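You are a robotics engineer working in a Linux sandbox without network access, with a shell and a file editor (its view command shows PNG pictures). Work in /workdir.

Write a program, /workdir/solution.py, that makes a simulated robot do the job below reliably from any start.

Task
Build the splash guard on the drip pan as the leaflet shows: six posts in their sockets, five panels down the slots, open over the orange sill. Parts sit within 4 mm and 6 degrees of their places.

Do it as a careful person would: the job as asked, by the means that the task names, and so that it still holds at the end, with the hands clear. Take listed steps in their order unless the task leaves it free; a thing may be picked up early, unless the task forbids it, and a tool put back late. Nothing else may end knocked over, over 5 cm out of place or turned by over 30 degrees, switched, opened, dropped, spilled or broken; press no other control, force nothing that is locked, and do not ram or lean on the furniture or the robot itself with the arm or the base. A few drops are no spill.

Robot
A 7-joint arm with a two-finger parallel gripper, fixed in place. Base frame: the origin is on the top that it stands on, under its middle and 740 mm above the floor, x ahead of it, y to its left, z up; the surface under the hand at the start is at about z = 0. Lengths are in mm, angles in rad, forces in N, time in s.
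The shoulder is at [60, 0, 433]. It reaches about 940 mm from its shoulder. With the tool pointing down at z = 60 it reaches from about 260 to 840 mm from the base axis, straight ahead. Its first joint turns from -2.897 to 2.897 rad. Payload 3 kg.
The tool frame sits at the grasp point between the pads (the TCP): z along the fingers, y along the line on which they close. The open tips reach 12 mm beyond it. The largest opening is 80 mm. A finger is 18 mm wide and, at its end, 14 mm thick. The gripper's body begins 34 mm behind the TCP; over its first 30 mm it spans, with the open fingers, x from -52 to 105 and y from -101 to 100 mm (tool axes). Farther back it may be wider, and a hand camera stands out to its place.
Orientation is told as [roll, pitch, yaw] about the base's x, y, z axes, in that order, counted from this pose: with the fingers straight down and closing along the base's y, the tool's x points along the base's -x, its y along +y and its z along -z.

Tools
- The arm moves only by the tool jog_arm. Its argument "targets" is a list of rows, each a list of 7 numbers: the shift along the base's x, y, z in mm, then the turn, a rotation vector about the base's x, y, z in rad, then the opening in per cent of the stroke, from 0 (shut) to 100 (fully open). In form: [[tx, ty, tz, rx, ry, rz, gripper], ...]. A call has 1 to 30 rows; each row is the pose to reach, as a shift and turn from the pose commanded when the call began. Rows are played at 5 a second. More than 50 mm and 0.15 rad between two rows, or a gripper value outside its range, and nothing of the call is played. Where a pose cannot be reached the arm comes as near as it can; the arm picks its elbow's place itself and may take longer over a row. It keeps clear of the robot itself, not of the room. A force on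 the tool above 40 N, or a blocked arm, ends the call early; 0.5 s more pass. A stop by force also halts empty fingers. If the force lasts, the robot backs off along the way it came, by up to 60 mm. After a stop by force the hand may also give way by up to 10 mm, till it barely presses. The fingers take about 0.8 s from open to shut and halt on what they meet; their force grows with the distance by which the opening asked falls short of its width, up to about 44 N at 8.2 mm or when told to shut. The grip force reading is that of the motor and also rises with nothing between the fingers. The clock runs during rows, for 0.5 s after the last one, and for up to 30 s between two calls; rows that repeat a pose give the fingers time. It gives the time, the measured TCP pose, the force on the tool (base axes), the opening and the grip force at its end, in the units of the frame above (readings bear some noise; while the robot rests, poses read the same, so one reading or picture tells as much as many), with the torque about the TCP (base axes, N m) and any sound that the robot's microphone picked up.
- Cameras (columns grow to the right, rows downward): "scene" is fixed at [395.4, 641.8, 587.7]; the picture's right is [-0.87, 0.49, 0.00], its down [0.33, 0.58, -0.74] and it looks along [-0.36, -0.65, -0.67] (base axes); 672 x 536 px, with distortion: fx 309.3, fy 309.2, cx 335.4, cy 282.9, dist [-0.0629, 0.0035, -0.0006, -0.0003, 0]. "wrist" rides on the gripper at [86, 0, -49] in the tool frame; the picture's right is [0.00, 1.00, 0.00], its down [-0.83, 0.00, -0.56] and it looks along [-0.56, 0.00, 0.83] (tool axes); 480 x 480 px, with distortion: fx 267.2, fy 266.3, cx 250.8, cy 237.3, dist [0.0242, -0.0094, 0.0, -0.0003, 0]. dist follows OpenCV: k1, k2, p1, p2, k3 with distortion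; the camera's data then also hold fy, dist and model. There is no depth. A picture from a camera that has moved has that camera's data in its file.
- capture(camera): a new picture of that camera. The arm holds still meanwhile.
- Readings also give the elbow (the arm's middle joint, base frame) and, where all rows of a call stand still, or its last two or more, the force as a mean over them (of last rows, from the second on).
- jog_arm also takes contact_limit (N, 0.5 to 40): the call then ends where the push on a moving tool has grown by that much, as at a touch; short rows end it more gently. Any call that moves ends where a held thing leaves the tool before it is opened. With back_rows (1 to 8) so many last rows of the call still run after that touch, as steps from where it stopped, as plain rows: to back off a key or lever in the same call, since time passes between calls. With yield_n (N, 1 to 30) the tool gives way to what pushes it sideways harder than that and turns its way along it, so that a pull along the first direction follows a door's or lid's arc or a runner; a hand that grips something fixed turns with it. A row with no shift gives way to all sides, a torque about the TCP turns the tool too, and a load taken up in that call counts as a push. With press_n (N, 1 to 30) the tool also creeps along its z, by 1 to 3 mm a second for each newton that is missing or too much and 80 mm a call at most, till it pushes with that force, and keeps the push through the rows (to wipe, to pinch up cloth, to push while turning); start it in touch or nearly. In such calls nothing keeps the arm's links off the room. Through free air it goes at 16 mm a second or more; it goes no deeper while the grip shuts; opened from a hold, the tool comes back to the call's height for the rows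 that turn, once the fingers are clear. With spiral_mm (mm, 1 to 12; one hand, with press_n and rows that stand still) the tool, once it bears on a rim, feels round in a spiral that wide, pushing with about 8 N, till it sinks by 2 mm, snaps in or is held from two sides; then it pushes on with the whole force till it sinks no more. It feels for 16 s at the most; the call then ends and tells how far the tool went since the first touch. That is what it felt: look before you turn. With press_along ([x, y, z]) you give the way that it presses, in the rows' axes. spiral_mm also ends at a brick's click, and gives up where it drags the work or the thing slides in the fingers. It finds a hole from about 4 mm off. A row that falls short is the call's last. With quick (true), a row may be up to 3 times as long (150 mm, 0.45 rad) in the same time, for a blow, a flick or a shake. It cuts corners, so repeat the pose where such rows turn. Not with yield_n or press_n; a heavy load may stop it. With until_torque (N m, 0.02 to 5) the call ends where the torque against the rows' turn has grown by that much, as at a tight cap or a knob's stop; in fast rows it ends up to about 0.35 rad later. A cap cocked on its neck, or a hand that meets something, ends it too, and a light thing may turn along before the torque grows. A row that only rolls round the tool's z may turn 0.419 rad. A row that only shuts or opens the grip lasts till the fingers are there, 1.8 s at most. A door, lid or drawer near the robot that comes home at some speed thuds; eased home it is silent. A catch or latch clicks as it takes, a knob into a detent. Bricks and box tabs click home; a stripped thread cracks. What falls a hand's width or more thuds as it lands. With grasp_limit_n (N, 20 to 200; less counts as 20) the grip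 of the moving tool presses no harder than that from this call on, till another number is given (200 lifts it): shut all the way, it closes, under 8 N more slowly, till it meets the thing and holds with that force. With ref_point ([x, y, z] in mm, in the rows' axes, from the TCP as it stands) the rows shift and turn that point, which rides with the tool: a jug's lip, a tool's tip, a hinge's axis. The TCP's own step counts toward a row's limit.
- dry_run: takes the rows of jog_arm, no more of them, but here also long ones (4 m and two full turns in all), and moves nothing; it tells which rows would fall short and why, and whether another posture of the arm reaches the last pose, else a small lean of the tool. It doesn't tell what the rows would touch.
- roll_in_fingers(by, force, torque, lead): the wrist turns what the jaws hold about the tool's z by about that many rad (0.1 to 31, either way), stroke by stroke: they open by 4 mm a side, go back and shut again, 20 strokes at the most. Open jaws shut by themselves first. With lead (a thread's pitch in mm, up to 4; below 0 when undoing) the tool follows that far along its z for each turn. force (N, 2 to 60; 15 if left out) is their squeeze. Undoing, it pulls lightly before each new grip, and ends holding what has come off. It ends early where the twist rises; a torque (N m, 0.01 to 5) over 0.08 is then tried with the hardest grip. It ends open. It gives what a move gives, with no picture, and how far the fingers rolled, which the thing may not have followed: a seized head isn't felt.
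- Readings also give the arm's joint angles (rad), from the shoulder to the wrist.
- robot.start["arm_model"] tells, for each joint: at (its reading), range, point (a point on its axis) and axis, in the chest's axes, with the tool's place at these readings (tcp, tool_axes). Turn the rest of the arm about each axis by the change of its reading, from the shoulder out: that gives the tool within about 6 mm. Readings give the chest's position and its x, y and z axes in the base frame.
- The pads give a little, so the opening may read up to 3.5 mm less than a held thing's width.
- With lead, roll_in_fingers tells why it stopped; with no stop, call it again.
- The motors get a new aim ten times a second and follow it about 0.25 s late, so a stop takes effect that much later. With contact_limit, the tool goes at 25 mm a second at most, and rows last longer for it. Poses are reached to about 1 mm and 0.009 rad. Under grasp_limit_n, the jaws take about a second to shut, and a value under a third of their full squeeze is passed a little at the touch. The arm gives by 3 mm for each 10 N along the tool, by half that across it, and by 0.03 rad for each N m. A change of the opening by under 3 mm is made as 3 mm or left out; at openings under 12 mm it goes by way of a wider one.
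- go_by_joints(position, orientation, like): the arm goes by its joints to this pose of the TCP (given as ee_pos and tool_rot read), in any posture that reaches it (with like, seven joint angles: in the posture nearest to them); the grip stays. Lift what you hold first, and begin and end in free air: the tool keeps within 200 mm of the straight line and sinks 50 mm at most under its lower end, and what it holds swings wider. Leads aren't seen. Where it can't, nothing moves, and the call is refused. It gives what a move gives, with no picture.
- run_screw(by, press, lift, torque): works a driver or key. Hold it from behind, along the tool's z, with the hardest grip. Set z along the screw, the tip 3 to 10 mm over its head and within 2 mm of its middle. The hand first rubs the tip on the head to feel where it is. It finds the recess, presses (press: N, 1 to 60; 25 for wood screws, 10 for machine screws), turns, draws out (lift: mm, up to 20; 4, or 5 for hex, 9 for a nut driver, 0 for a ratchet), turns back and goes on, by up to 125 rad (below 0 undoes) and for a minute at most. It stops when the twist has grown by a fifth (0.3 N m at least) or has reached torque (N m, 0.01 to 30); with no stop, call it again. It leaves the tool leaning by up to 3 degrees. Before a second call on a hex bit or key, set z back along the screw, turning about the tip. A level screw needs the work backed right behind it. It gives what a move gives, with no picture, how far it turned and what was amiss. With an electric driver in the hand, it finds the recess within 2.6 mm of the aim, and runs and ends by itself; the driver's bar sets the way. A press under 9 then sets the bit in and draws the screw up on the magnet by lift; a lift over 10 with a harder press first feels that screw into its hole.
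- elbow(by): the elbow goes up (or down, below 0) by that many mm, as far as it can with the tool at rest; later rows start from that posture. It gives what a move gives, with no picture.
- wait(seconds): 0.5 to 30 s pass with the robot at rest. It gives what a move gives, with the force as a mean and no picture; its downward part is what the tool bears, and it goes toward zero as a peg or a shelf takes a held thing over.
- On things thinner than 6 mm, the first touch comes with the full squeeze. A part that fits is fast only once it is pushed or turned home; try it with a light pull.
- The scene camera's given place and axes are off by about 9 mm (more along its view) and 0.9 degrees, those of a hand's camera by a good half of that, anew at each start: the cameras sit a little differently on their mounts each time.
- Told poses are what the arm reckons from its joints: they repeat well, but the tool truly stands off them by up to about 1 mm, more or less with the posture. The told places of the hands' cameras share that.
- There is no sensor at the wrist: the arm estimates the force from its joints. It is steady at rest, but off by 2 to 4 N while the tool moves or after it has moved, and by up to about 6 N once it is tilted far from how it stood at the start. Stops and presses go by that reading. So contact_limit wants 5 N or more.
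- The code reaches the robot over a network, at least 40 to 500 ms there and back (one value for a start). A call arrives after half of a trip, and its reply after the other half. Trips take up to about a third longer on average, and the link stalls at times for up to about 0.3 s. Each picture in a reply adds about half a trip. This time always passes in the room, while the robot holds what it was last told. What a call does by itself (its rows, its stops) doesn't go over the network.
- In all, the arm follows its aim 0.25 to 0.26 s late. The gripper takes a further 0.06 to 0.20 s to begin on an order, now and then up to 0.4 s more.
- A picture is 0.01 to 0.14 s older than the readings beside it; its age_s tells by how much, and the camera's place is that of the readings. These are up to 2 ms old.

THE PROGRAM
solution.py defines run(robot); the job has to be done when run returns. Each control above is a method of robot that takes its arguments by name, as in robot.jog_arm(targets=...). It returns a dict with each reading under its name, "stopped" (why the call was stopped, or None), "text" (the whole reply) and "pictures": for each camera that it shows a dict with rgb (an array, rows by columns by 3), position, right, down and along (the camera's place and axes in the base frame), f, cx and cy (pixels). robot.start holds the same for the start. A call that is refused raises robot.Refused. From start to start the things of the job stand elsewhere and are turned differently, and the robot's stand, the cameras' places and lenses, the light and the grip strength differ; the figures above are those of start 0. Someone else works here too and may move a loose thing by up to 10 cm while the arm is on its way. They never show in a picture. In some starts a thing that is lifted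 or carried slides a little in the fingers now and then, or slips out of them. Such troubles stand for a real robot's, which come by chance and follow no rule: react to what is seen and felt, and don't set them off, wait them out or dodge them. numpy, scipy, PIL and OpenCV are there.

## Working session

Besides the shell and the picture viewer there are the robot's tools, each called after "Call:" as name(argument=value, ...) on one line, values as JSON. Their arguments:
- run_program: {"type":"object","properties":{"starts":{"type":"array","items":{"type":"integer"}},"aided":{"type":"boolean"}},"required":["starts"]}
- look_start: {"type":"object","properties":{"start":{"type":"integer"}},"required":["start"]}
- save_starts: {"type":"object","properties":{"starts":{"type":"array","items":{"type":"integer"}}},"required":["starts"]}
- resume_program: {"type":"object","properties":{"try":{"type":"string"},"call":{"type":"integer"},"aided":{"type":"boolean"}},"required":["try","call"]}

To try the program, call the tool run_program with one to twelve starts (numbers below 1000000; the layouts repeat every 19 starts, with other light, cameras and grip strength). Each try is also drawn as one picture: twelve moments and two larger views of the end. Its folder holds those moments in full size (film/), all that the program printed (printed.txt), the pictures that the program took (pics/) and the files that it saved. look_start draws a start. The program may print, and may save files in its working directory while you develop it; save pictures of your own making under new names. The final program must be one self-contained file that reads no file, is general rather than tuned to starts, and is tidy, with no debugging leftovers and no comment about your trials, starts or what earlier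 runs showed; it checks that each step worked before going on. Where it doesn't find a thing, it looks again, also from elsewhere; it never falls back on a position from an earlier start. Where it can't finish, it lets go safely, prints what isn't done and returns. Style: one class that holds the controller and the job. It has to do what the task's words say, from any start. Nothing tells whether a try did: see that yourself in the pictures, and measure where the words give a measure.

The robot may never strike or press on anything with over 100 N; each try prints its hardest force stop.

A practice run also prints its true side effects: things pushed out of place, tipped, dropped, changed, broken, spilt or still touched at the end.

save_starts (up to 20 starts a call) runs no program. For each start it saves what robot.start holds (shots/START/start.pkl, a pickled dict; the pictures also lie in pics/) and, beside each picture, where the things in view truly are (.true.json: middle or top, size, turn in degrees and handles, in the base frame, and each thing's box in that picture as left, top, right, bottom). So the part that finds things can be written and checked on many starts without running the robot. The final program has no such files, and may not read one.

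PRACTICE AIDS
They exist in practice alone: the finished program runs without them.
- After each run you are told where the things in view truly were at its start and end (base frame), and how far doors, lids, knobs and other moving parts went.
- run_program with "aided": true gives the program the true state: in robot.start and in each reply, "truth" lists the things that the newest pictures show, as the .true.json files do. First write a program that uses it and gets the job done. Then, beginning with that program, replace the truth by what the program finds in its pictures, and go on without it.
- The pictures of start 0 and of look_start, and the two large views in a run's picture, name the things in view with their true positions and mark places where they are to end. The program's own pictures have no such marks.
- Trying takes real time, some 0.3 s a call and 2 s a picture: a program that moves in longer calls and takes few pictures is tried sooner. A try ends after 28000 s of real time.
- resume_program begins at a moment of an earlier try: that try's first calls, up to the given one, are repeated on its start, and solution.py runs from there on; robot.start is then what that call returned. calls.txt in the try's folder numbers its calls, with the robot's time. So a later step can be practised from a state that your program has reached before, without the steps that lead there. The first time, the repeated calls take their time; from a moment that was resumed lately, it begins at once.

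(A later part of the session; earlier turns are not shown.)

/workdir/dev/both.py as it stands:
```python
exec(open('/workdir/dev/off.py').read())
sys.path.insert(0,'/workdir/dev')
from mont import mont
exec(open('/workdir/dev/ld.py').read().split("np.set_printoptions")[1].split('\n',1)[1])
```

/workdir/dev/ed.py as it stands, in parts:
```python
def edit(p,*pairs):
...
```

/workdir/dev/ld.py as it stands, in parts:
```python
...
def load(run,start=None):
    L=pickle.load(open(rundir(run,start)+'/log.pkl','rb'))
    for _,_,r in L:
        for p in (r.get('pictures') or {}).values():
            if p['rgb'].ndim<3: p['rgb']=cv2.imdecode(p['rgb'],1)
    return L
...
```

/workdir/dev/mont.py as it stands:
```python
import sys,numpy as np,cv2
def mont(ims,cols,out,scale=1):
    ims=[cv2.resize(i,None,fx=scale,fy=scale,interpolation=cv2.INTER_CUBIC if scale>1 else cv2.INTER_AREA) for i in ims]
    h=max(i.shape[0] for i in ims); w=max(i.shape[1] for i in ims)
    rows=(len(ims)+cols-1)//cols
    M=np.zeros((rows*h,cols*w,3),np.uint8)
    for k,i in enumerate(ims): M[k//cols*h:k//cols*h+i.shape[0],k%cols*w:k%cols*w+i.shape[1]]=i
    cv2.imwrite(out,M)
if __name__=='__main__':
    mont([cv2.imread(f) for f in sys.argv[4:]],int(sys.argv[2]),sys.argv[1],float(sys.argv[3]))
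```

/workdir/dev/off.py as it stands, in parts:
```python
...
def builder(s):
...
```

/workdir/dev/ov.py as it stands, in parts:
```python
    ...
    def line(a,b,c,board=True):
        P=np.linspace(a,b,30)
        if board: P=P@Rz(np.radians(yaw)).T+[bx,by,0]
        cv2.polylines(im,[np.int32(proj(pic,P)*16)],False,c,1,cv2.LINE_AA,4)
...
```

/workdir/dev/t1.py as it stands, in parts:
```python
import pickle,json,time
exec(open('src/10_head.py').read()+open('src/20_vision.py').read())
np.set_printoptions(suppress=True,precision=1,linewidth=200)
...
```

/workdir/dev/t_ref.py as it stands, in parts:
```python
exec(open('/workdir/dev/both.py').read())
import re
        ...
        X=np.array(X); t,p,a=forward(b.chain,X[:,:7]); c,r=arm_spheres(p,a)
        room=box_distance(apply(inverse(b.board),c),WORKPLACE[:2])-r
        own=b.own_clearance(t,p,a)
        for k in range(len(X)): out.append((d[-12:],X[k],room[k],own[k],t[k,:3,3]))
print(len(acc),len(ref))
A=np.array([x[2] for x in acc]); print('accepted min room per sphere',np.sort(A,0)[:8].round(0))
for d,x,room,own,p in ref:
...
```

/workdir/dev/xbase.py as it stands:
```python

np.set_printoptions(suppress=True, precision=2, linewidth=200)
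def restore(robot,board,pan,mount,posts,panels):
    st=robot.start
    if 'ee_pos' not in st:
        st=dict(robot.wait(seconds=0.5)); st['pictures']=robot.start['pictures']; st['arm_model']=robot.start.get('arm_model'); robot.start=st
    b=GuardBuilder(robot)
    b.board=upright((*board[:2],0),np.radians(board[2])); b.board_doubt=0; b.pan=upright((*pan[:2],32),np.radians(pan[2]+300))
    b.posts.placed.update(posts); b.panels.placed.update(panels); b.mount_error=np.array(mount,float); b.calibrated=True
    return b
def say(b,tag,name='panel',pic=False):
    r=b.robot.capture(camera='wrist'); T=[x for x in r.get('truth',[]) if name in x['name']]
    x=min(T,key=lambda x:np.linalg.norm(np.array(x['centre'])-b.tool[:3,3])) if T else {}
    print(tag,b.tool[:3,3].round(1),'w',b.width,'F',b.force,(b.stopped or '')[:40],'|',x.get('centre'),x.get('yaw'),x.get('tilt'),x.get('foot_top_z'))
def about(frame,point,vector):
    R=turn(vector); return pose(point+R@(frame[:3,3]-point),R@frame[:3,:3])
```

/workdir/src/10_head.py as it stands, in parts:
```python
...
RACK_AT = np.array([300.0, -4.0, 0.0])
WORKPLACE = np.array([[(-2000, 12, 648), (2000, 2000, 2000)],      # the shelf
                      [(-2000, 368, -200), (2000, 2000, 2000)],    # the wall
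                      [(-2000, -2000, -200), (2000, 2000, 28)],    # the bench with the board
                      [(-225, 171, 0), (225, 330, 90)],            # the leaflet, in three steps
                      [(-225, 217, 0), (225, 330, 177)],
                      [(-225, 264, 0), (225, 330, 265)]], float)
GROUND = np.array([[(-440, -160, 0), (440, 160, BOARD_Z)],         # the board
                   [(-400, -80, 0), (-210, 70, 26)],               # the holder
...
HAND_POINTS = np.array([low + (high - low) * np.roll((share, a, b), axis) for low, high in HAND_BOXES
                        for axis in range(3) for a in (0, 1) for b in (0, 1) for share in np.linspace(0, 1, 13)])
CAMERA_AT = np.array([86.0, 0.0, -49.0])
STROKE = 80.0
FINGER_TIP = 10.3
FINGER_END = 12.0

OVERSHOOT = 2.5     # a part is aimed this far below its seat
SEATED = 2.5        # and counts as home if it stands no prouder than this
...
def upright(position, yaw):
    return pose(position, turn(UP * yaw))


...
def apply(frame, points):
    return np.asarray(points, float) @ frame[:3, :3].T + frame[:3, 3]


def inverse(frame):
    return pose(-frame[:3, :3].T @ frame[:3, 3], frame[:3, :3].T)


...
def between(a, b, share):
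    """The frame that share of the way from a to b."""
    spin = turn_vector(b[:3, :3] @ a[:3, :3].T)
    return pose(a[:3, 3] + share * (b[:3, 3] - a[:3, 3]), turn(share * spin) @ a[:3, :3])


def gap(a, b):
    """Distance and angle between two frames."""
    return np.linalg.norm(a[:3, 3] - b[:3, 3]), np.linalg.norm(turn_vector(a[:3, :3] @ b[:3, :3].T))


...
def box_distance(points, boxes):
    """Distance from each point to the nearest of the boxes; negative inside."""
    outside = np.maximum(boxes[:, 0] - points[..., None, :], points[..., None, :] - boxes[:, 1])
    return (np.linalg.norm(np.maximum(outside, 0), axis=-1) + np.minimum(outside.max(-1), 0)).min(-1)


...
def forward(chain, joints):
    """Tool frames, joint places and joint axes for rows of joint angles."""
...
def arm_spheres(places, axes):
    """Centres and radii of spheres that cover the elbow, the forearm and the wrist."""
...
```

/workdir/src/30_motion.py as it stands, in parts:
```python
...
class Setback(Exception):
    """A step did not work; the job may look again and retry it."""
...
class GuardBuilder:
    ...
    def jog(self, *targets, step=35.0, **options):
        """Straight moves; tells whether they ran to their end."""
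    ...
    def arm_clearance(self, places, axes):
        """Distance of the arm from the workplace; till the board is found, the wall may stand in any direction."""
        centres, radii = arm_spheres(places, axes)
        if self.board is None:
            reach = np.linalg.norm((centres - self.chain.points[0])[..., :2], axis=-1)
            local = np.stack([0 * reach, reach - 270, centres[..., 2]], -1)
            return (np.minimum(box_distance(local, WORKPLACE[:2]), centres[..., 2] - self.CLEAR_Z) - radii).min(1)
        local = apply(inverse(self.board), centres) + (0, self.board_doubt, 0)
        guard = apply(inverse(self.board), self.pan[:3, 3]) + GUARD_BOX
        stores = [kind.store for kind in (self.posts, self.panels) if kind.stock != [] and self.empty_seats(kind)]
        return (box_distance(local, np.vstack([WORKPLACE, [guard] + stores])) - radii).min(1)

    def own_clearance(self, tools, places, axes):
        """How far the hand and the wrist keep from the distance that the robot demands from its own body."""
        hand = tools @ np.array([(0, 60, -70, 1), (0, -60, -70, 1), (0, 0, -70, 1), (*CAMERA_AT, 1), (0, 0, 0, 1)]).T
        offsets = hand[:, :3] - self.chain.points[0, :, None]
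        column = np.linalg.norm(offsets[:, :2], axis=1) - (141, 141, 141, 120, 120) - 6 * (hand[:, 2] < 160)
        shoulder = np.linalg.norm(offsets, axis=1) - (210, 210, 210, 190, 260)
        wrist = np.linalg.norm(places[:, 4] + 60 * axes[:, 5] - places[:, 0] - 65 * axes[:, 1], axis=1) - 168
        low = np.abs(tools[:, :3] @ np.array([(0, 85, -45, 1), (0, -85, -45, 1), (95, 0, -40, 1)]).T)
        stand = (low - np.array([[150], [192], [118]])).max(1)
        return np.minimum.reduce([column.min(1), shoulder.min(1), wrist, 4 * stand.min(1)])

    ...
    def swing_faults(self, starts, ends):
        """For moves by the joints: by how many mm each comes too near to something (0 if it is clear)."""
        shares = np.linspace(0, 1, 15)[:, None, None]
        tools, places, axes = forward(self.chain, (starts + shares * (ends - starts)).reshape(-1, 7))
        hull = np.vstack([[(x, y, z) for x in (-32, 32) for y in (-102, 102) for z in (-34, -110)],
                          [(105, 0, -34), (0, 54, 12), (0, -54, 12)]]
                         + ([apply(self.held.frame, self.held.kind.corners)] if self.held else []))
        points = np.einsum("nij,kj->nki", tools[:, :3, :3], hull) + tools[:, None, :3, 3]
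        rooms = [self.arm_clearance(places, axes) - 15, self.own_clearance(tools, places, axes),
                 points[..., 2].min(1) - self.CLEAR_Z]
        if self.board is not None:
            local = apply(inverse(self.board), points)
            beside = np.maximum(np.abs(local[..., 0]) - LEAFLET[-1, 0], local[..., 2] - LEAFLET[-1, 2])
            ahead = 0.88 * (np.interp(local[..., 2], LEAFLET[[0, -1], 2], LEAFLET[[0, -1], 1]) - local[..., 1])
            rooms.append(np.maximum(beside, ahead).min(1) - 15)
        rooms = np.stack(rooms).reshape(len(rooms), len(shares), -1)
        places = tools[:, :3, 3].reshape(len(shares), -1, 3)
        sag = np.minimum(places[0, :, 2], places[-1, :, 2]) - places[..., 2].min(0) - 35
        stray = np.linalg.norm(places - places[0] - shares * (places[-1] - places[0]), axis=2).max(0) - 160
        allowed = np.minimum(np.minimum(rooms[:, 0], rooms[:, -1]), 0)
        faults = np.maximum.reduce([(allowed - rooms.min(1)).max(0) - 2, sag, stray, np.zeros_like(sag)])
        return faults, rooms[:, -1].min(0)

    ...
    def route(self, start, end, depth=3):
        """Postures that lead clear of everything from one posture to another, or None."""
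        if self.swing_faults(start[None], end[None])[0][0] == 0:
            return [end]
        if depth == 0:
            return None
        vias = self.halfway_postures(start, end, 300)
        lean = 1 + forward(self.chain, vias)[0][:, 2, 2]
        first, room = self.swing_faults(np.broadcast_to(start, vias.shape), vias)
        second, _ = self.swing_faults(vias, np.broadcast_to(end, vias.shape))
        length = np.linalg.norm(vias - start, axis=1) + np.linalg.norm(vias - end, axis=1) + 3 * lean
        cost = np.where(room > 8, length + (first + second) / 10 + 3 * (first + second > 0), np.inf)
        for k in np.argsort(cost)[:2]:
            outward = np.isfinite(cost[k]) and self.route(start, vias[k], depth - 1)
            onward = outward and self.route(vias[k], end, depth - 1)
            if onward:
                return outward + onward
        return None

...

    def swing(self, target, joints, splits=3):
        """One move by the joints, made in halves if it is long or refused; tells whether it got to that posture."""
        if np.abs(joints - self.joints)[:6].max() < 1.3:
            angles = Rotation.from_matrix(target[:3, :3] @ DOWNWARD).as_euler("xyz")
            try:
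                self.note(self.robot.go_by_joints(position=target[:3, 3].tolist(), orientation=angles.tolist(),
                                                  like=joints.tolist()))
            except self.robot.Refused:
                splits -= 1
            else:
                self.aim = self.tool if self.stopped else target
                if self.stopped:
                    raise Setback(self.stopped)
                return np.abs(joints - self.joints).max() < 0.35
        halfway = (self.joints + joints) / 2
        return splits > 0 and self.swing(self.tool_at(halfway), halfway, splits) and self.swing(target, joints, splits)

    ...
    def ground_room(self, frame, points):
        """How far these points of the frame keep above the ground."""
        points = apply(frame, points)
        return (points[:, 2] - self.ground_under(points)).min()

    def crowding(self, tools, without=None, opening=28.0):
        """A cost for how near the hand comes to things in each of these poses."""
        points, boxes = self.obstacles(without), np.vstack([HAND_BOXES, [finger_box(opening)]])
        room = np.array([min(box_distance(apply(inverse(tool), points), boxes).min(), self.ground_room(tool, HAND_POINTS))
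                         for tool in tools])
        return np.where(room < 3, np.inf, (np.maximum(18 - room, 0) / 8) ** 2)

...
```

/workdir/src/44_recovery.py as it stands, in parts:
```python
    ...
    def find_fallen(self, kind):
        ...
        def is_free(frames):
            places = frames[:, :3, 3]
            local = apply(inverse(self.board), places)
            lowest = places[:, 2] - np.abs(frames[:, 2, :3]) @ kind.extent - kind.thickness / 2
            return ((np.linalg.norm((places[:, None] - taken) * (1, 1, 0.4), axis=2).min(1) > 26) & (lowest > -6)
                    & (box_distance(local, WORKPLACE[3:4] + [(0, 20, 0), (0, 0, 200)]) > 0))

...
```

View /tmp/pano.png

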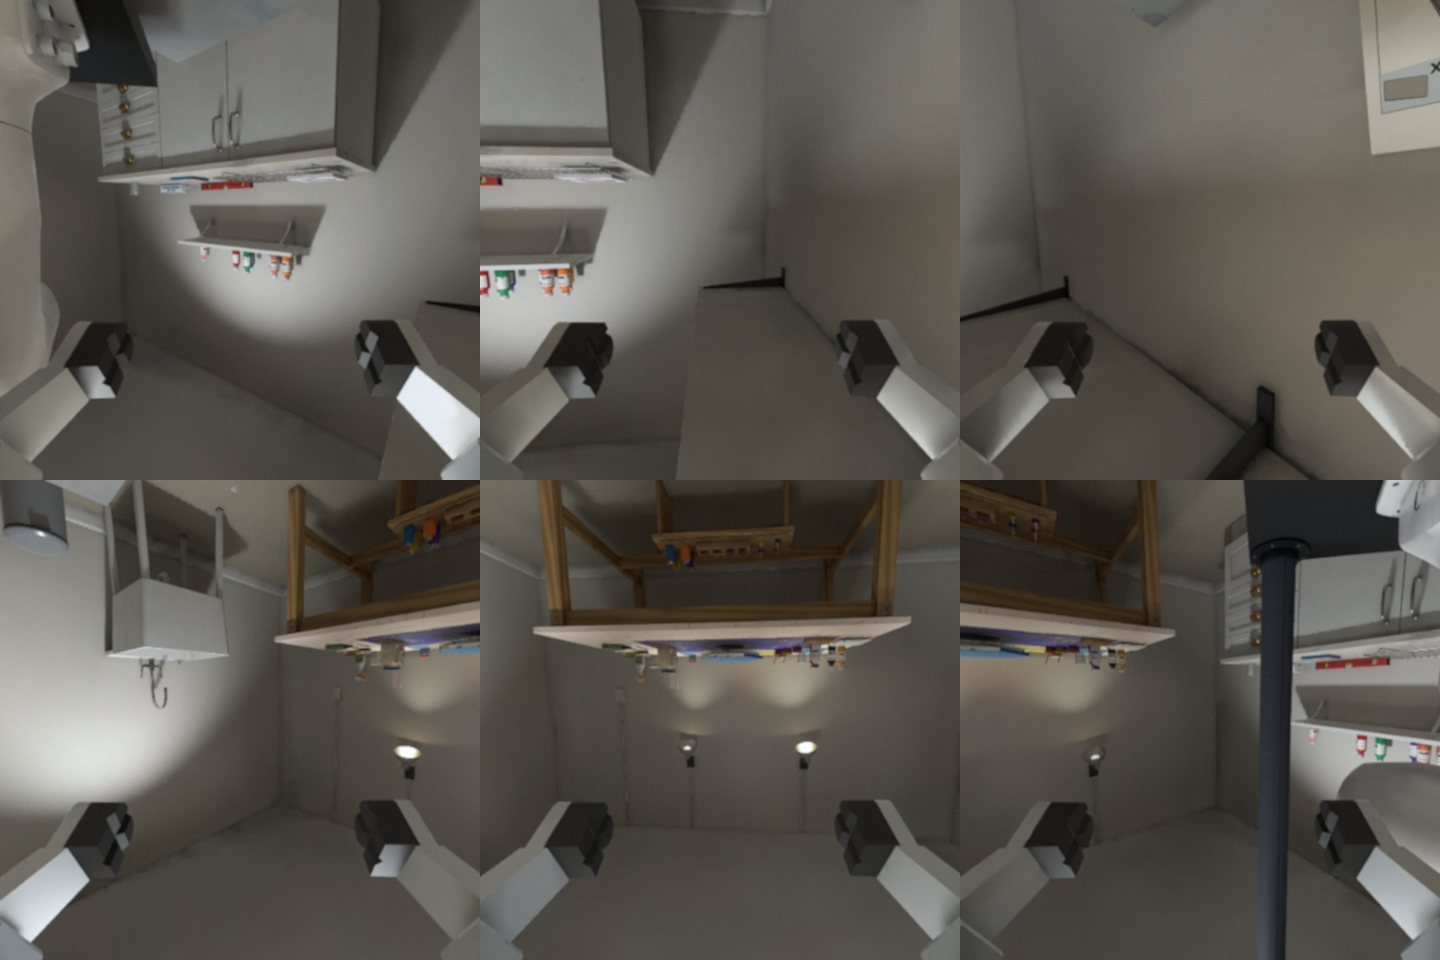

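```bash
cd /workdir && python3 - <<'E'
import pickle,numpy as np,cv2,glob
P=pickle.load(open('runs/050_start59/pano.pkl','rb'))
p=P[5]
def ray(u,v): return np.array(p['along'])+np.array(p['right'])*(u-p['cx'])/p['f']+np.array(p['down'])*(v-p['cy'])/p['f']
for z in (0,55,100):
    for u,v in ((320,68),(303,72),(337,72)):
        d=ray(u,v); t=(z-p['position'][2])/d[2]; print(z,(p['position']+t*d).round(0),end=' ')
    print()
for s in sorted(int(x.split('/')[1]) for x in glob.glob('shots/*/start.pkl')):
    print(s,np.round(pickle.load(open(f'shots/{s}/start.pkl','rb'))['pictures']['scene']['position']).astype(int),end='; ')
E
sed -n 1,60p src/20_vision.py
```

```text
0 [-354.  157.    0.] 0 [-366.  194.    0.] 0 [-380.  117.    0.] 
55 [-234.  165.   55.] 55 [-244.  195.   55.] 55 [-255.  132.   55.] 
100 [-136.  171.  100.] 100 [-144.  196.  100.] 100 [-153.  145.  100.] 
0 [395 642 588]; 1 [400 488 593]; 2 [398 491 588]; 3 [397 492 746]; 4 [397 640 748]; 5 [401 489 590]; 6 [225 492 588]; 7 [395 641 749]; 8 [404 495 746]; 9 [396 494 746]; 10 [219 491 588]; 11 [401 491 747]; 12 [401 491 748]; 13 [222 641 588]; 14 [399 491 747]; 15 [399 642 747]; 16 [405 643 747]; 17 [223 493 586]; 18 [398 490 589]; 19 [406 641 749]; 20 [404 488 594]; 21 [400 490 748]; 22 [401 638 592]; 23 [400 639 750]; 24 [400 491 588]; 25 [225 641 588]; 26 [401 641 587]; 27 [399 640 748]; 28 [ 59 644 590]; 29 [397 640 749]; 30 [404 492 747]; 31 [403 494 745]; 32 [401 494 745]; 33 [402 493 746]; 34 [404 492 747]; 35 [403 494 746]; 36 [ 57 492 589]; 37 [402 489 590]; 38 [397 642 747]; 39 [400 490 589]; 40 [400 491 747]; 41 [406 640 751]; 42 [399 631 585]; 43 [400 488 591]; 44 [401 494 745]; 45 [403 639 750]; 46 [402 493 746]; 47 [402 642 747]; 48 [405 489 752]; 49 [401 492 746]; 50 [403 496 745]; 51 [399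 495 745]; 52 [224 491 588]; 53 [398 495 744]; 54 [395 640 750]; 55 [404 643 747]; 56 [400 490 588]; 57 [400 489 749]; 58 [401 488 591]; 59 [226 492 588]; 60 [398 493 746]; 61 [396 484 745]; 62 [402 489 590]; 63 [404 494 746]; 64 [397 638 752]; 65 [ 58 494 588]; 66 [404 495 745]; 67 [400 489 750]; 68 [404 492 748]; 69 [397 494 745]; 70 [ 56 641 746]; 71 [403 492 747]; 72 [400 494 745]; 73 [403 492 747]; 74 [401 493 746]; 75 [398 489 589]; # ---------------------------------------------------------------- pictures

def camera_frame(picture):
    axes = np.c_[picture["right"], picture["down"], picture["along"]]
    return pose(picture["position"], Rotation.from_matrix(axes).as_matrix())


def make_view(picture, mount=np.eye(4), mount_error=np.zeros(6)):
    """A picture with the frames of its camera and of what carries it, and the channels that tell the parts apart."""
    rgb, told = picture["rgb"].astype(np.float32), camera_frame(picture)
    matrix = np.array([[picture["f"], 0, picture["cx"]], [0, picture.get("fy", picture["f"]), picture["cy"]], [0, 0, 1]])
    red, green, blue = np.moveaxis(rgb, 2, 0)
    is_blue = ((blue > 1.25 * red + 4) & (blue > 1.15 * green + 2)).astype(np.float32)
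    return Record(told=told, frame=nudged(told, mount_error), tool=told @ inverse(mount), matrix=matrix,
                  distortion=np.array(picture.get("dist", np.zeros(5)), float), rgb=rgb, gray=rgb.mean(2),
                  blue=blue - 0.75 * red, white=np.log(0.7 * blue + 0.3 * green + 10),
                  pale=np.log(blue + 10) - 0.55 * np.log(red + 10) - 0.5 * is_blue, is_blue=is_blue,
                  is_orange=((red > 1.55 * green + 6) & (red > 2.2 * blue) & (red > 60)).astype(np.float32))


def project(view, points):
    local = (np.asarray(points, float) - view.frame[:3, 3]) @ view.frame[:3, :3]
    depth = np.maximum(local[..., 2], 1e-3)
    x, y = local[..., 0] / depth, local[..., 1] / depth
    r2 = np.minimum(x * x + y * y, 3.0)
    k1, k2, p1, p2, k3 = view.distortion
    radial = 1 + r2 * (k1 + r2 * (k2 + r2 * k3))
    u = x * radial + 2 * p1 * x * y + p2 * (r2 + 2 * x * x)
    v = y * radial + p1 * (r2 + 2 * y * y) + 2 * p2 * x * y
    return np.stack([view.matrix[0, 0] * u + view.matrix[0, 2], view.matrix[1, 1] * v + view.matrix[1, 2]], -1)


def rays(view, pixels):
    flat = cv2.undistortPoints(np.asarray(pixels, float).reshape(-1, 1, 2), view.matrix, view.distortion)[:, 0]
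    return np.c_[flat, np.ones(len(flat))] @ view.frame[:3, :3].T


def on_plane(view, pixels, height):
    directions = rays(view, pixels)
    return view.frame[:3, 3] + directions * (height - view.frame[2, 3]) / np.minimum(directions[:, 2:], -1e-3)


def in_picture(view, pixels, border=3):
    size = np.array(view.gray.shape[::-1])
    return ((pixels > border) & (pixels < size - 1 - border)).all(-1)


def sample(image, pixels):
    """The image's values at a table of pixels."""
    pixels = pixels.astype(np.float32)
    return cv2.remap(image, pixels[..., 0], pixels[..., 1], cv2.INTER_LINEAR, borderMode=cv2.BORDER_REPLICATE)


def plan_grid(frame, half_x, half_y, step):
    """Points of the frame's x-y plane, laid out as a picture."""
    x, y = np.meshgrid(np.arange(-half_x, half_x + step / 2, step), np.arange(-half_y, half_y + step / 2, step))
    return apply(frame, np.stack([x, y, np.zeros_like(x)], -1))


def rectify(view, image, grid):
```

```bash
cd /workdir && python3 - <<'E'
s=open('dev/t_ref.py').read()
s=s.replace("own[k],t[k,:3,3]))","own[k],t[k,:3,3],c[k]))")
s=s[:s.index("A=np.array([x[2]")]
s+='''
import matplotlib; matplotlib.use('Agg')
''' if 0 else '''
im=np.full((900,900,3),255,np.uint8)
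def px(p): return (int(450-p[1]*0.9),int(560-p[0]*0.9*1.0))
for g in range(-400,601,100):
    cv2.line(im,px((g,-500)),px((g,500)),(220,220,220)); cv2.line(im,px((-400,g)),px((600,g)),(220,220,220))
    cv2.putText(im,str(g),px((g,490)),0,0.4,(0,0,0))
for d,x,room,own,p,c in acc:
    k=c[:4,0].argmin(); cv2.circle(im,px(c[k]),2,(0,160,0),-1)
rest=[]
for d,x,room,own,p,c in ref:
    if x[3]<2.88 and own>15 and x[8]<0.45:
        k=c[:4,0].argmin(); cv2.circle(im,px(c[k]),3,(0,0,255),1)
        if c[k,0]>-90: rest.append((d,x,own,p,c[k]))
cv2.circle(im,px((-234,165)),27,(0,0,0),2)
cv2.imwrite('/tmp/ref.png',im)
from collections import Counter
print(Counter(r[0] for r in rest))
seen=Counter()
for r in rest:
    seen[r[0]]+=1
    if seen[r[0]]<3: print(r[0],r[1],round(r[2]),r[3].round(0),r[4].round(0))
'''
open('dev/t_ref.py','w').write(s)
E
python3 dev/t_ref.py
```

```text
4568 1075
Counter({'/035_start44': 12, '/038_start33': 1})
/035_start44 [ 0.72  0.44 -1.46  2.86 -1.73 -0.26 -2.27 30.    0.39] 98 [ 293. -168.  174.] [161.  89. 719.]
/035_start44 [ 0.67  0.4  -1.45  2.86 -1.92 -0.35 -2.29 30.    0.2 ] 67 [ 276. -140.  178.] [156.  76. 724.]
/038_start33 [ 0.78 -0.5  -1.52  2.85 -1.24  1.3   1.15 30.    0.19] 70 [ 212. -223.  203.] [ -48. -107.  710.]
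```

View /tmp/ref.png

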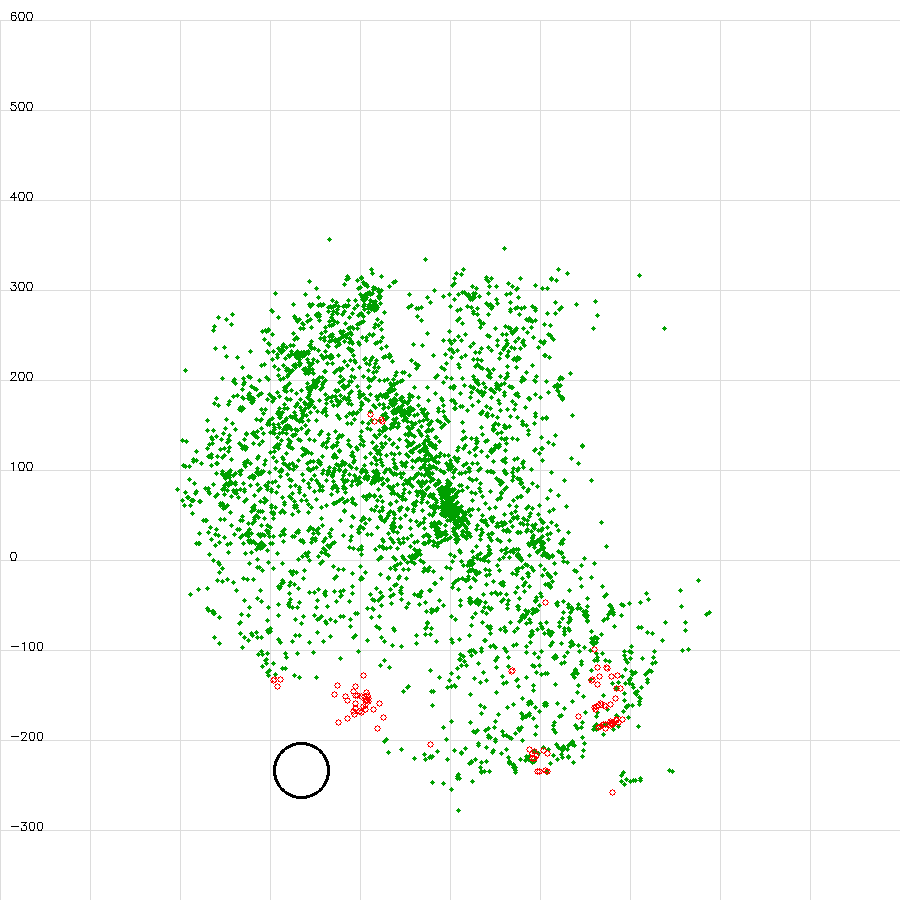

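```bash
cd /workdir && python3 - <<'E'
s=open('dev/t_ref.py').read()
s=s[:s.index("im=np.full")]
open('dev/t_ref.py','w').write(s+"pickle.dump((acc,ref),open('/tmp/accref.pkl','wb'))\n")
E
python3 dev/t_ref.py; cat > /tmp/a.py <<'E'
exec(open('/workdir/dev/both.py').read())
acc,ref=pickle.load(open('/tmp/accref.pkl','rb'))
pole=lambda c: np.linalg.norm(c[:4,:2]-(-234,165),axis=1).min()
R=[r for r in ref if pole(r[5])>118 and r[1][8]<0.45]
print(len(R), np.sort([pole(a[5]) for a in acc])[:15].round(0))
ims=[]
for i,j,ri,rj in ((2,3,(-3,3),(2.4,3.1)),(2,4,(-3,3),(-3,3)),(1,3,(-1.8,1.8),(2.4,3.1)),(4,5,(-3,3),(-1,2.5)),(5,6,(-1,2.5),(-3.8,2.3)),(1,2,(-1.8,1.8),(-3,3))):
    im=np.full((450,500,3),255,np.uint8)
    px=lambda x:(int((x[i]-ri[0])/(ri[1]-ri[0])*500),int(450-(x[j]-rj[0])/(rj[1]-rj[0])*450))
    for a in acc: cv2.circle(im,px(a[1]),1,(0,160,0),-1)
    for a in R: cv2.circle(im,px(a[1]),3,(0,0,255) if '030_' not in a[0] else (255,0,0),1)
    cv2.putText(im,f'x q{i+1}{ri} y q{j+1}{rj}',(5,15),0,0.5,(0,0,0)); cv2.rectangle(im,(0,0),(499,449),(0,0,0)); ims.append(im)
cv2.imwrite('/tmp/ref.png',np.vstack([np.hstack(ims[:3]),np.hstack(ims[3:])]))
E
python3 /tmp/a.py
```

```text
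4568 1075
437 [41. 61. 69. 74. 90. 90. 92. 92. 92. 92. 93. 93. 93. 93. 93.]
```

View /tmp/ref.png

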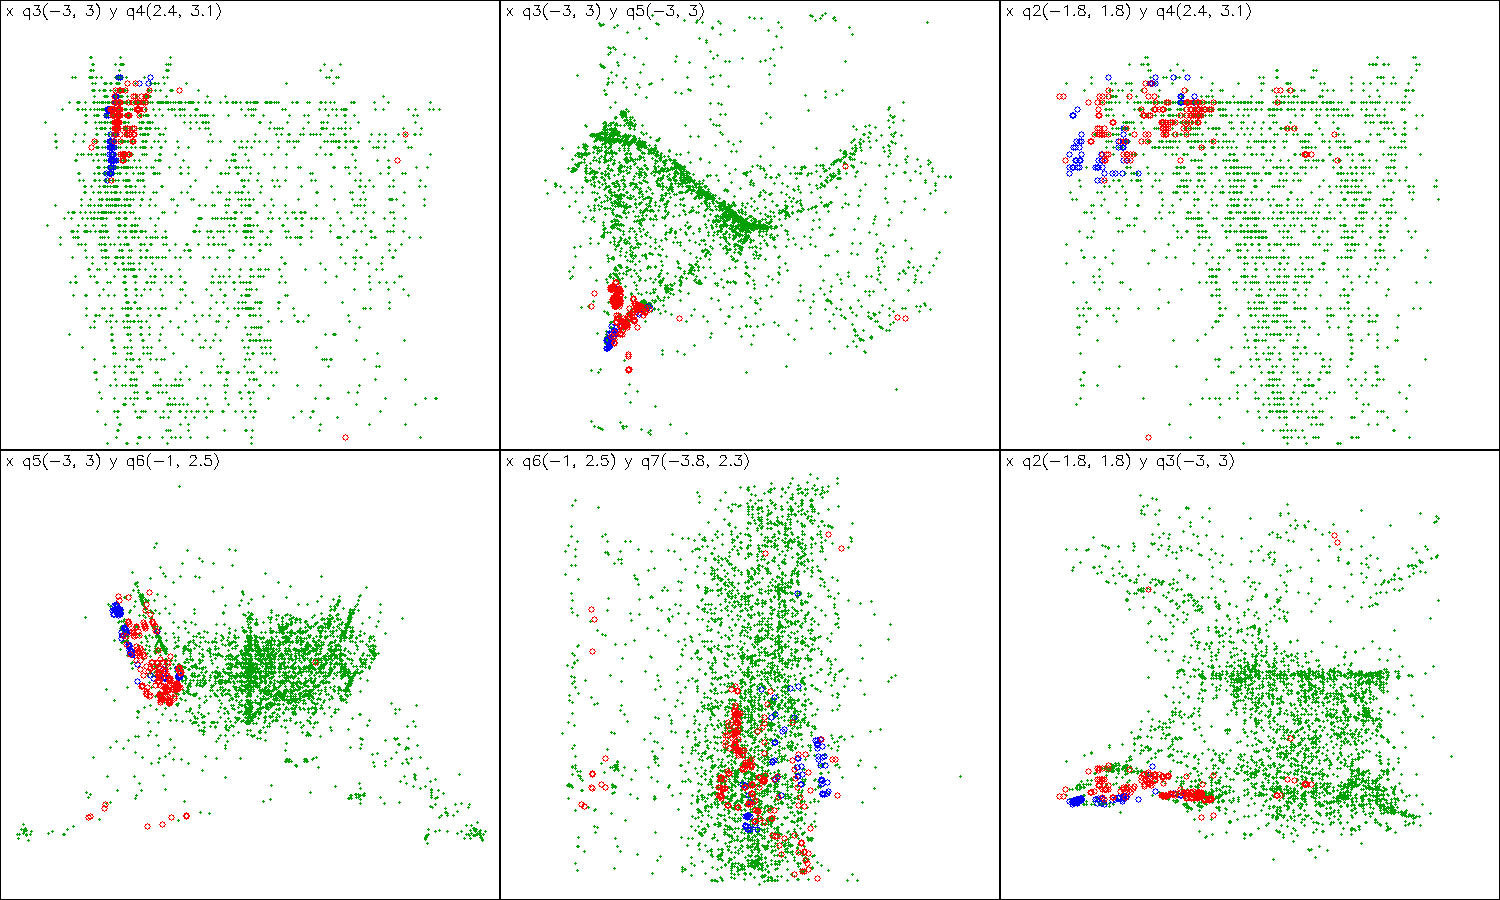

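```bash
cd /workdir && cat > /tmp/a.py <<'E'
exec(open('/workdir/dev/both.py').read())
from scipy.optimize import minimize
acc,ref=pickle.load(open('/tmp/accref.pkl','rb'))
pole=lambda c: np.linalg.norm(c[:4,:2]-(-234,165),axis=1).min()
R=[r for r in ref if pole(r[5])>118 and r[1][8]<0.3 and r[1][3]>2.75 and r[1][2]<-0.9]
A=[a for a in acc if a[1][3]>2.7]
b=builder(0)[0]
Q=np.array([x[1][:7] for x in A+R]); y=np.r_[np.ones(len(A)),-np.ones(len(R))]
t,p,a=forward(b.chain,Q)
def f(v): return np.linalg.norm(p[:,4]+v[0]*a[:,5]+v[1]*a[:,4]-p[:,0]-v[2]*a[:,1]-v[3]*a[:,2],axis=1)-v[4]
def rep(v):
    d=f(v); print(np.round(v),'acc<0',(d[y>0]<0).sum(),'ref>0',(d[y<0]>0).sum(),len(R),'acc pct',np.percentile(d[y>0],[0,0.5,1,2,5,10]).round(1),'ref pct',np.percentile(d[y<0],[50,90,95,99,100]).round(1))
v0=np.array([60,0,65,0,168.]); rep(v0)
for s in range(4):
    r=minimize(lambda v:np.logaddexp(0,-y*f(v)/1.0).sum()+1e-3*((v-v0)[:4]**2).sum(),v0+np.random.default_rng(s).normal(0,20,5),method='BFGS'); rep(r.x)
print([ (x[0],pole(x[5]).round(0),x[5][:4,2].min().round(0)) for x in acc if pole(x[5])<95])
print(sorted([int(pole(x[5])) for x in ref if pole(x[5])<125 and x[1][8]<0.3]))
E
python3 /tmp/a.py
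```

```text
[ 60.   0.  65.   0. 168.] acc<0 3 ref>0 278 278 acc pct [-6.4  6.4 10.3 18.1 44.3 71.3] ref pct [105.3 116.  118.4 122.3 124.8]
[  80.  -16. -107.  -10.   99.] acc<0 7 ref>0 4 278 acc pct [-4.8  0.2  1.7  2.8  6.1 20.4] ref pct [-7.7 -1.4 -0.7  0.3  2.7]
[  80.  -16. -107.  -10.   99.] acc<0 7 ref>0 4 278 acc pct [-4.8  0.2  1.7  2.8  6.1 20.4] ref pct [-7.7 -1.4 -0.7  0.3  2.7]
[  80.  -16. -107.  -10.   99.] acc<0 7 ref>0 4 278 acc pct [-4.8  0.2  1.7  2.8  6.1 20.4] ref pct [-7.7 -1.4 -0.7  0.3  2.7]
[  80.  -16. -107.  -10.   99.] acc<0 7 ref>0 4 278 acc pct [-4.8  0.2  1.7  2.8  6.1 20.4] ref pct [-7.7 -1.4 -0.7  0.3  2.7]
[('/031_start21', np.float64(94.0), np.float64(611.0)), ('/031_start21', np.float64(93.0), np.float64(573.0)), ('/033_start21', np.float64(94.0), np.float64(611.0)), ('/033_start21', np.float64(92.0), np.float64(569.0)), ('/033_start21', np.float64(94.0), np.float64(611.0)), ('/033_start21', np.float64(92.0), np.float64(569.0)), ('/033_start21', np.float64(94.0), np.float64(611.0)), ('/033_start21', np.float64(92.0), np.float64(569.0)), ('/033_start21', np.float64(94.0), np.float64(569.0)), ('/033_start21', np.float64(94.0), np.float64(611.0)), ('/033_start21', np.float64(94.0), np.float64(569.0)), ('/033_start21', np.float64(94.0), np.float64(611.0)), ('/033_start21', np.float64(94.0), np.float64(569.0)), ('/034_start21', np.float64(94.0), np.float64(611.0)), ('/034_start21', np.float64(94.0), np.float64(569.0)), ('/037_start43', np.float64(93.0), np.float64(604.0)), ('/037_start43', np.float64(90.0), np.float64(605.0)), ('/037_start43', np.float64(93.0), np.float64(608.0)), ('/037_start43', np.float64(93.0), np.float64(604.0)), ('/037_start43', np.float64(90.0), np.float64(602.0)), ('/037_start43', np.float64(93.0), np.float64(604.0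)), ('/038_start33', np.float64(61.0), np.float64(557.0)), ('/038_start33', np.float64(69.0), np.float64(556.0)), ('/038_start33', np.float64(74.0), np.float64(538.0)), ('/038_start33', np.float64(41.0), np.float64(491.0)), ('/045_start59', np.float64(92.0), np.float64(616.0))]
[24, 24, 33, 35, 36, 41, 49, 49, 62, 63, 66, 71, 84, 86, 91, 92, 92, 95, 95, 96, 97, 97, 97, 98, 99, 99, 100, 101, 101, 101, 101, 102, 104, 104, 104, 104, 104, 104, 105, 105, 105, 105, 105, 106, 106, 107, 107, 107, 109, 110, 110, 113, 114]
```

```bash
cd /workdir && cat dev/ed.py && python3 - <<'E'
exec(open('/workdir/dev/both.py').read())
P=pickle.load(open('runs/050_start59/pano.pkl','rb'))
board=upright((387,-58,0),np.radians(-135))
def ray(p,u,v): 
    d=np.array(p['along'])+np.array(p['right'])*(u-p['cx'])/p['f']+np.array(p['down'])*(v-p['cy'])/p['f']
    return apply(inverse(board),p['position']), d@board[:3,:3]
for k,u,v in ((2,305,388),(2,305,420),(2,310,448),(2,107,277),(2,107,297),(1,303,268),(1,303,288)):
    e,d=ray(P[k],u,v); print((e+d*(370-e[1])/d[1]).round(0))
for k,u,v in ((1,224,288),(1,197,478)):
    e,d=ray(P[k],u,v); print((e+d*(650-e[2])/d[2]).round(0))
E
```

```text
def edit(p,*pairs):
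    s=open(p).read()
    for a,b in pairs:
        if isinstance(a,tuple):
            i=s.index(a[0]); j=s.index(a[1],i) if a[1] else len(s); s=s[:i]+b+s[j:]
        else:
            assert a in s,(p,a); s=s.replace(a,b)
    open(p,'w').write(s)
[336. 370. 567.]
[334. 370. 618.]
[324. 370. 657.]
[1203.  370.  577.]
[1220.  370.  659.]
[1200.  370.  567.]
[1192.  370.  650.]
[1220.   43.  650.]
[447.  18. 650.]
```

```bash
cd /workdir && grep -n WORKPLACE src/*.py | cut -c1-170 && python3 - <<'E'
exec(open('dev/ed.py').read())
edit('src/10_head.py',
(("WORKPLACE = np.array([[(-2000, 12, 648)","GROUND = "),
'''FIXTURES = np.array([[(-2000, 12, 648), (2000, 2000, 2000)],       # the shelf
                     [(-2000, 160, 616), (2000, 2000, 2000)],      # its brackets
                     [(-2000, 368, -200), (2000, 2000, 2000)]])    # the wall
BENCH = np.array([[(-2000, -2000, -200), (2000, 2000, 28)]])
LEAFLET_STEPS = np.array([[(-225, foot, 0), (225, 330, top)] for foot, top in ((171, 90), (217, 177), (264, 265))])
'''),
('''CAMERA_AT = np''','''CAMERA_AT = np'''),
('''FINGER_END = 12.0
''','''FINGER_END = 12.0
MAST_AT = np.array([-234.0, 165.0])     # the camera mast on the robot's stand, in the base frame
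'''))
edit('src/30_motion.py',
("WORKPLACE[:2]","FIXTURES"),
("np.vstack([WORKPLACE, [guard] + stores])","np.vstack([FIXTURES, BENCH, LEAFLET_STEPS, [guard] + stores])"),
('''"""How far the hand and the wrist keep from the distance that the robot demands from its own body."""''',
 '''"""By how much the arm exceeds the distance that the robot keeps from its own body and stand."""'''),
(("        wrist = np.linalg.norm(places[:, 4] + 60","        low = "),
'''        wrist = places[:, 4] - places[:, 0]
        left = np.linalg.norm(wrist + 60 * axes[:, 5] - 65 * axes[:, 1], axis=1) - 168
        right = np.linalg.norm(wrist + 80 * axes[:, 5] - 16 * axes[:, 4] + 107 * axes[:, 1] + 10 * axes[:, 2], axis=1) - 101
        mast = np.linalg.norm(arm_spheres(places, axes)[0][..., :2] - MAST_AT, axis=2) - 112
'''),
("[column.min(1), shoulder.min(1), wrist, 4 * stand.min(1)]","[column.min(1), shoulder.min(1), left, 2 * right, mast.min(1), 4 * stand.min(1)]"),
('''            rooms.append(np.maximum(beside, ahead).min(1) - 15)
''','''            rooms += [np.maximum(beside, ahead).min(1) - 15, box_distance(local, FIXTURES).min(1) - 25]
'''),
('''        cost = np.where(room > 8, length + (first + second) / 10 + 3 * (first + second > 0), np.inf)
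''','''        risk = (first + second) / 10 + 3 * (first + second > 0) + np.maximum(40 - room, 0) / 40
        cost = np.where(room > 8, length + risk, np.inf)
'''),
('''        room = np.array([min(box_distance(apply(inverse(tool), points), boxes).min(), self.ground_room(tool, HAND_POINTS))
                         for tool in tools])
''','''        room = np.array([min(box_distance(apply(inverse(tool), points), boxes).min(), self.ground_room(tool, HAND_POINTS),
                             box_distance(apply(inverse(self.board) @ tool, HAND_POINTS), FIXTURES[-1:]).min() - 25)
                         for tool in tools])
'''),
('''                self.aim = self.tool if self.stopped else target
                if self.stopped:
                    raise Setback(self.stopped)
''','''                if self.stopped:
                    self.back_off()
                self.aim = target
'''),
('''    def swing(self, target''','''    def back_off(self):
        """Ends a move that was stopped: goes a little way back towards where it began."""
        reason, origin, self.aim = self.stopped, self.aim, self.tool
        self.jog(between(self.tool, origin, min(1, 60 / (gap(self.tool, origin)[0] + 1))))
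        raise Setback(reason)

    def swing(self, target'''))
edit('src/44_recovery.py',("WORKPLACE[3:4]","LEAFLET_STEPS[:1]"))
E
grep -n WORKPLACE src/*.py dev/t_*.py | cut -c1-120; cat dev/t_plan.py; time python3 dev/t_plan.py
```

```text
src/10_head.py:32:WORKPLACE = np.array([[(-2000, 12, 648), (2000, 2000, 2000)],      # the shelf
src/30_motion.py:60:        return (box_distance(apply(inverse(self.board), centres), WORKPLACE[:2]) - radii).min(1)
src/30_motion.py:118:            return (np.minimum(box_distance(local, WORKPLACE[:2]), centres[..., 2] - self.CLEAR_Z) - radii).min(1)
src/30_motion.py:122:        return (box_distance(local, np.vstack([WORKPLACE, [guard] + stores])) - radii).min(1)
src/44_recovery.py:12:                    & (box_distance(local, WORKPLACE[3:4] + [(0, 20, 0), (0, 0, 200)]) > 0))
dev/t_elbow.py:13:        t,p,a=forward(ch,np.array([q])); c,rad=arm_spheres(p,a); return (box_distance(apply(inverse(B)
dev/t_fs.py:19:        return ((np.linalg.norm((places[:, None] - taken) * (1, 1, 0.4), axis=2).min(1) > 26) & (lowest >
dev/t_ref.py:21:        room=box_distance(apply(inverse(b.board),c),WORKPLACE[:2])-r
exec(open('/workdir/dev/off.py').read())
def plan(b,kind,part,seat):
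    paths, costs = zip(*(b.seat_path(kind, seat, inverse(grasp)) for grasp in kind.grasps))
    each=b.path_costs(paths, costs)
    seating = each.reshape(-1, len(kind.turns)).min(1).repeat(len(kind.turns))
    lifts = [b.lift_path(kind, part, grasp) for grasp in kind.grasps]
    c=b.path_costs(lifts, seating + kind.grasp_costs + b.crowding([p[0] for p in lifts], part)); k=c.argmin()
    n=len(kind.turns); j=k//n*n+each[k//n*n:k//n*n+n].argmin()
    g=kind.grasps[k]; drop=(paths[j][0]-seat@kind.grasps[j])[2,3]
    return f"{c[k]:.0f}(x{abs(g[0,3]):.0f},t{np.degrees(np.arccos(-g[2,2])):.0f},d{drop:.0f},n{np.isfinite(c).sum()})"
for s in [int(x) for x in sys.argv[1:]] or range(19):
    b,posts,panels=builder(s)
    b.posts.placed.update(range(6)); b.posts.stock=[]
    b.panels.stock=sorted(panels,key=b.reach_to,reverse=True); out=[]
    while b.missing():
        kind,n=b.next_seat(); part=kind.stock[0]
        out.append(f"{n}:"+plan(b,kind,part,b.seat(kind,n))); kind.stock=kind.stock[1:]; kind.placed.add(n)
    print(s,' '.join(out),'level',round(b.level_cost(n)),flush=True)
0 0:3(x0,t0,d0,n26) 4:5(x0,t0,d0,n24) 3:10(x0,t0,d0,n23) 1:6(x0,t0,d0,n17) 2:8(x0,t0,d0,n15) level 10
1 0:4(x0,t0,d0,n26) 4:10(x12,t0,d0,n25) 3:17(x12,t0,d0,n23) 2:8(x0,t0,d0,n14) 1:8(x0,t0,d0,n14) level 11
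2 1:7(x0,t0,d0,n19) 0:11(x34,t15,d0,n11) 4:19(x34,t42,d30,n5) 3:12(x34,t15,d0,n12) 2:15(x34,t15,d0,n5) level 10
3 1:3(x0,t0,d0,n26) 0:3(x0,t0,d0,n22) 2:4(x0,t0,d0,n24) 3:6(x0,t0,d0,n19) 4:7(x0,t0,d0,n20) level 11
4 0:3(x0,t0,d0,n26) 4:5(x0,t0,d0,n25) 3:11(x0,t0,d0,n23) 1:6(x0,t0,d0,n17) 2:8(x0,t0,d0,n15) level 11
5 3:4(x0,t0,d0,n26) 4:3(x0,t0,d0,n26) 2:13(x12,t0,d0,n25) 1:20(x34,t0,d0,n10) 0:11(x0,t0,d0,n14) level 11
6 4:5(x0,t0,d0,n18) 0:4(x0,t0,d0,n22) 3:14(x12,t0,d0,n20) 2:11(x0,t0,d0,n15) 1:18(x34,t30,d10,n2) level 10
7 0:3(x0,t0,d0,n26) 4:5(x0,t0,d0,n25) 3:11(x0,t0,d0,n25) 1:6(x0,t0,d0,n17) 2:9(x0,t0,d0,n14) level 10
8 1:4(x0,t0,d0,n25) 0:4(x0,t0,d0,n24) 2:6(x0,t0,d0,n24) 3:7(x0,t0,d0,n23) 4:11(x12,t0,d0,n10) level 11
9 2:4(x0,t0,d0,n25) 3:4(x0,t0,d0,n24) 1:7(x0,t0,d0,n25) 4:6(x0,t0,d0,n26) 0:12(x18,t0,d0,n11) level 13
10 1:3(x0,t0,d0,n24) 0:4(x0,t0,d0,n23) 4:11(x0,t0,d0,n21) 2:6(x0,t0,d0,n13) 3:8(x0,t0,d0,n14) level 10
11 2:4(x0,t0,d0,n24) 3:5(x0,t0,d0,n21) 1:8(x0,t0,d0,n22) 0:8(x0,t0,d0,n25) 4:11(x12,t0,d0,n11) level 12
12 0:3(x0,t0,d0,n22) 4:5(x0,t0,d0,n21) 3:10(x0,t0,d0,n18) 1:7(x0,t0,d0,n19) 2:10(x12,t0,d0,n9) level 11
13 4:3(x0,t0,d0,n25) 0:3(x0,t0,d0,n24) 3:8(x0,t0,d0,n24) 1:6(x0,t0,d0,n25) 2:11(x18,t0,d0,n11) level 10
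14 1:5(x0,t0,d0,n24) 0:7(x0,t0,d0,n23) 4:15(x18,t0,d0,n19) 2:8(x0,t0,d0,n15) 3:27(x59,t45,d30,n1) level 11
15 4:4(x0,t0,d0,n25) 3:4(x0,t0,d0,n24) 2:9(x0,t0,d0,n24) 0:7(x0,t0,d0,n25) 1:11(x12,t0,d0,n11) level 11
16 4:3(x0,t0,d0,n26) 3:3(x0,t0,d0,n26) 2:8(x0,t0,d0,n25) 1:9(x0,t0,d0,n18) 0:7(x0,t0,d0,n19) level 11
17 1:3(x0,t0,d0,n25) 0:4(x0,t0,d0,n24) 2:6(x0,t0,d0,n25) 3:6(x0,t0,d0,n25) 4:11(x18,t0,d0,n11) level 11
18 3:3(x0,t0,d0,n26) 4:3(x0,t0,d0,n26) 2:5(x0,t0,d0,n25) 1:7(x0,t0,d0,n19) 0:8(x0,t0,d0,n19) level 11
real	3m14.295s
user	3m2.493s
sys	0m4.643s
```

```bash
cd /workdir && sed -i 's/WORKPLACE\[:2\]/FIXTURES/; s/WORKPLACE\[3:4\]/LEAFLET_STEPS[:1]/' dev/t_*.py && python3 dev/mk.py && df -h /workdir | tail -1
```

```text
DROPS=[]
STOP=99
RESUME=None
/dev/vda        252G  2.9G   79G   4% /
```

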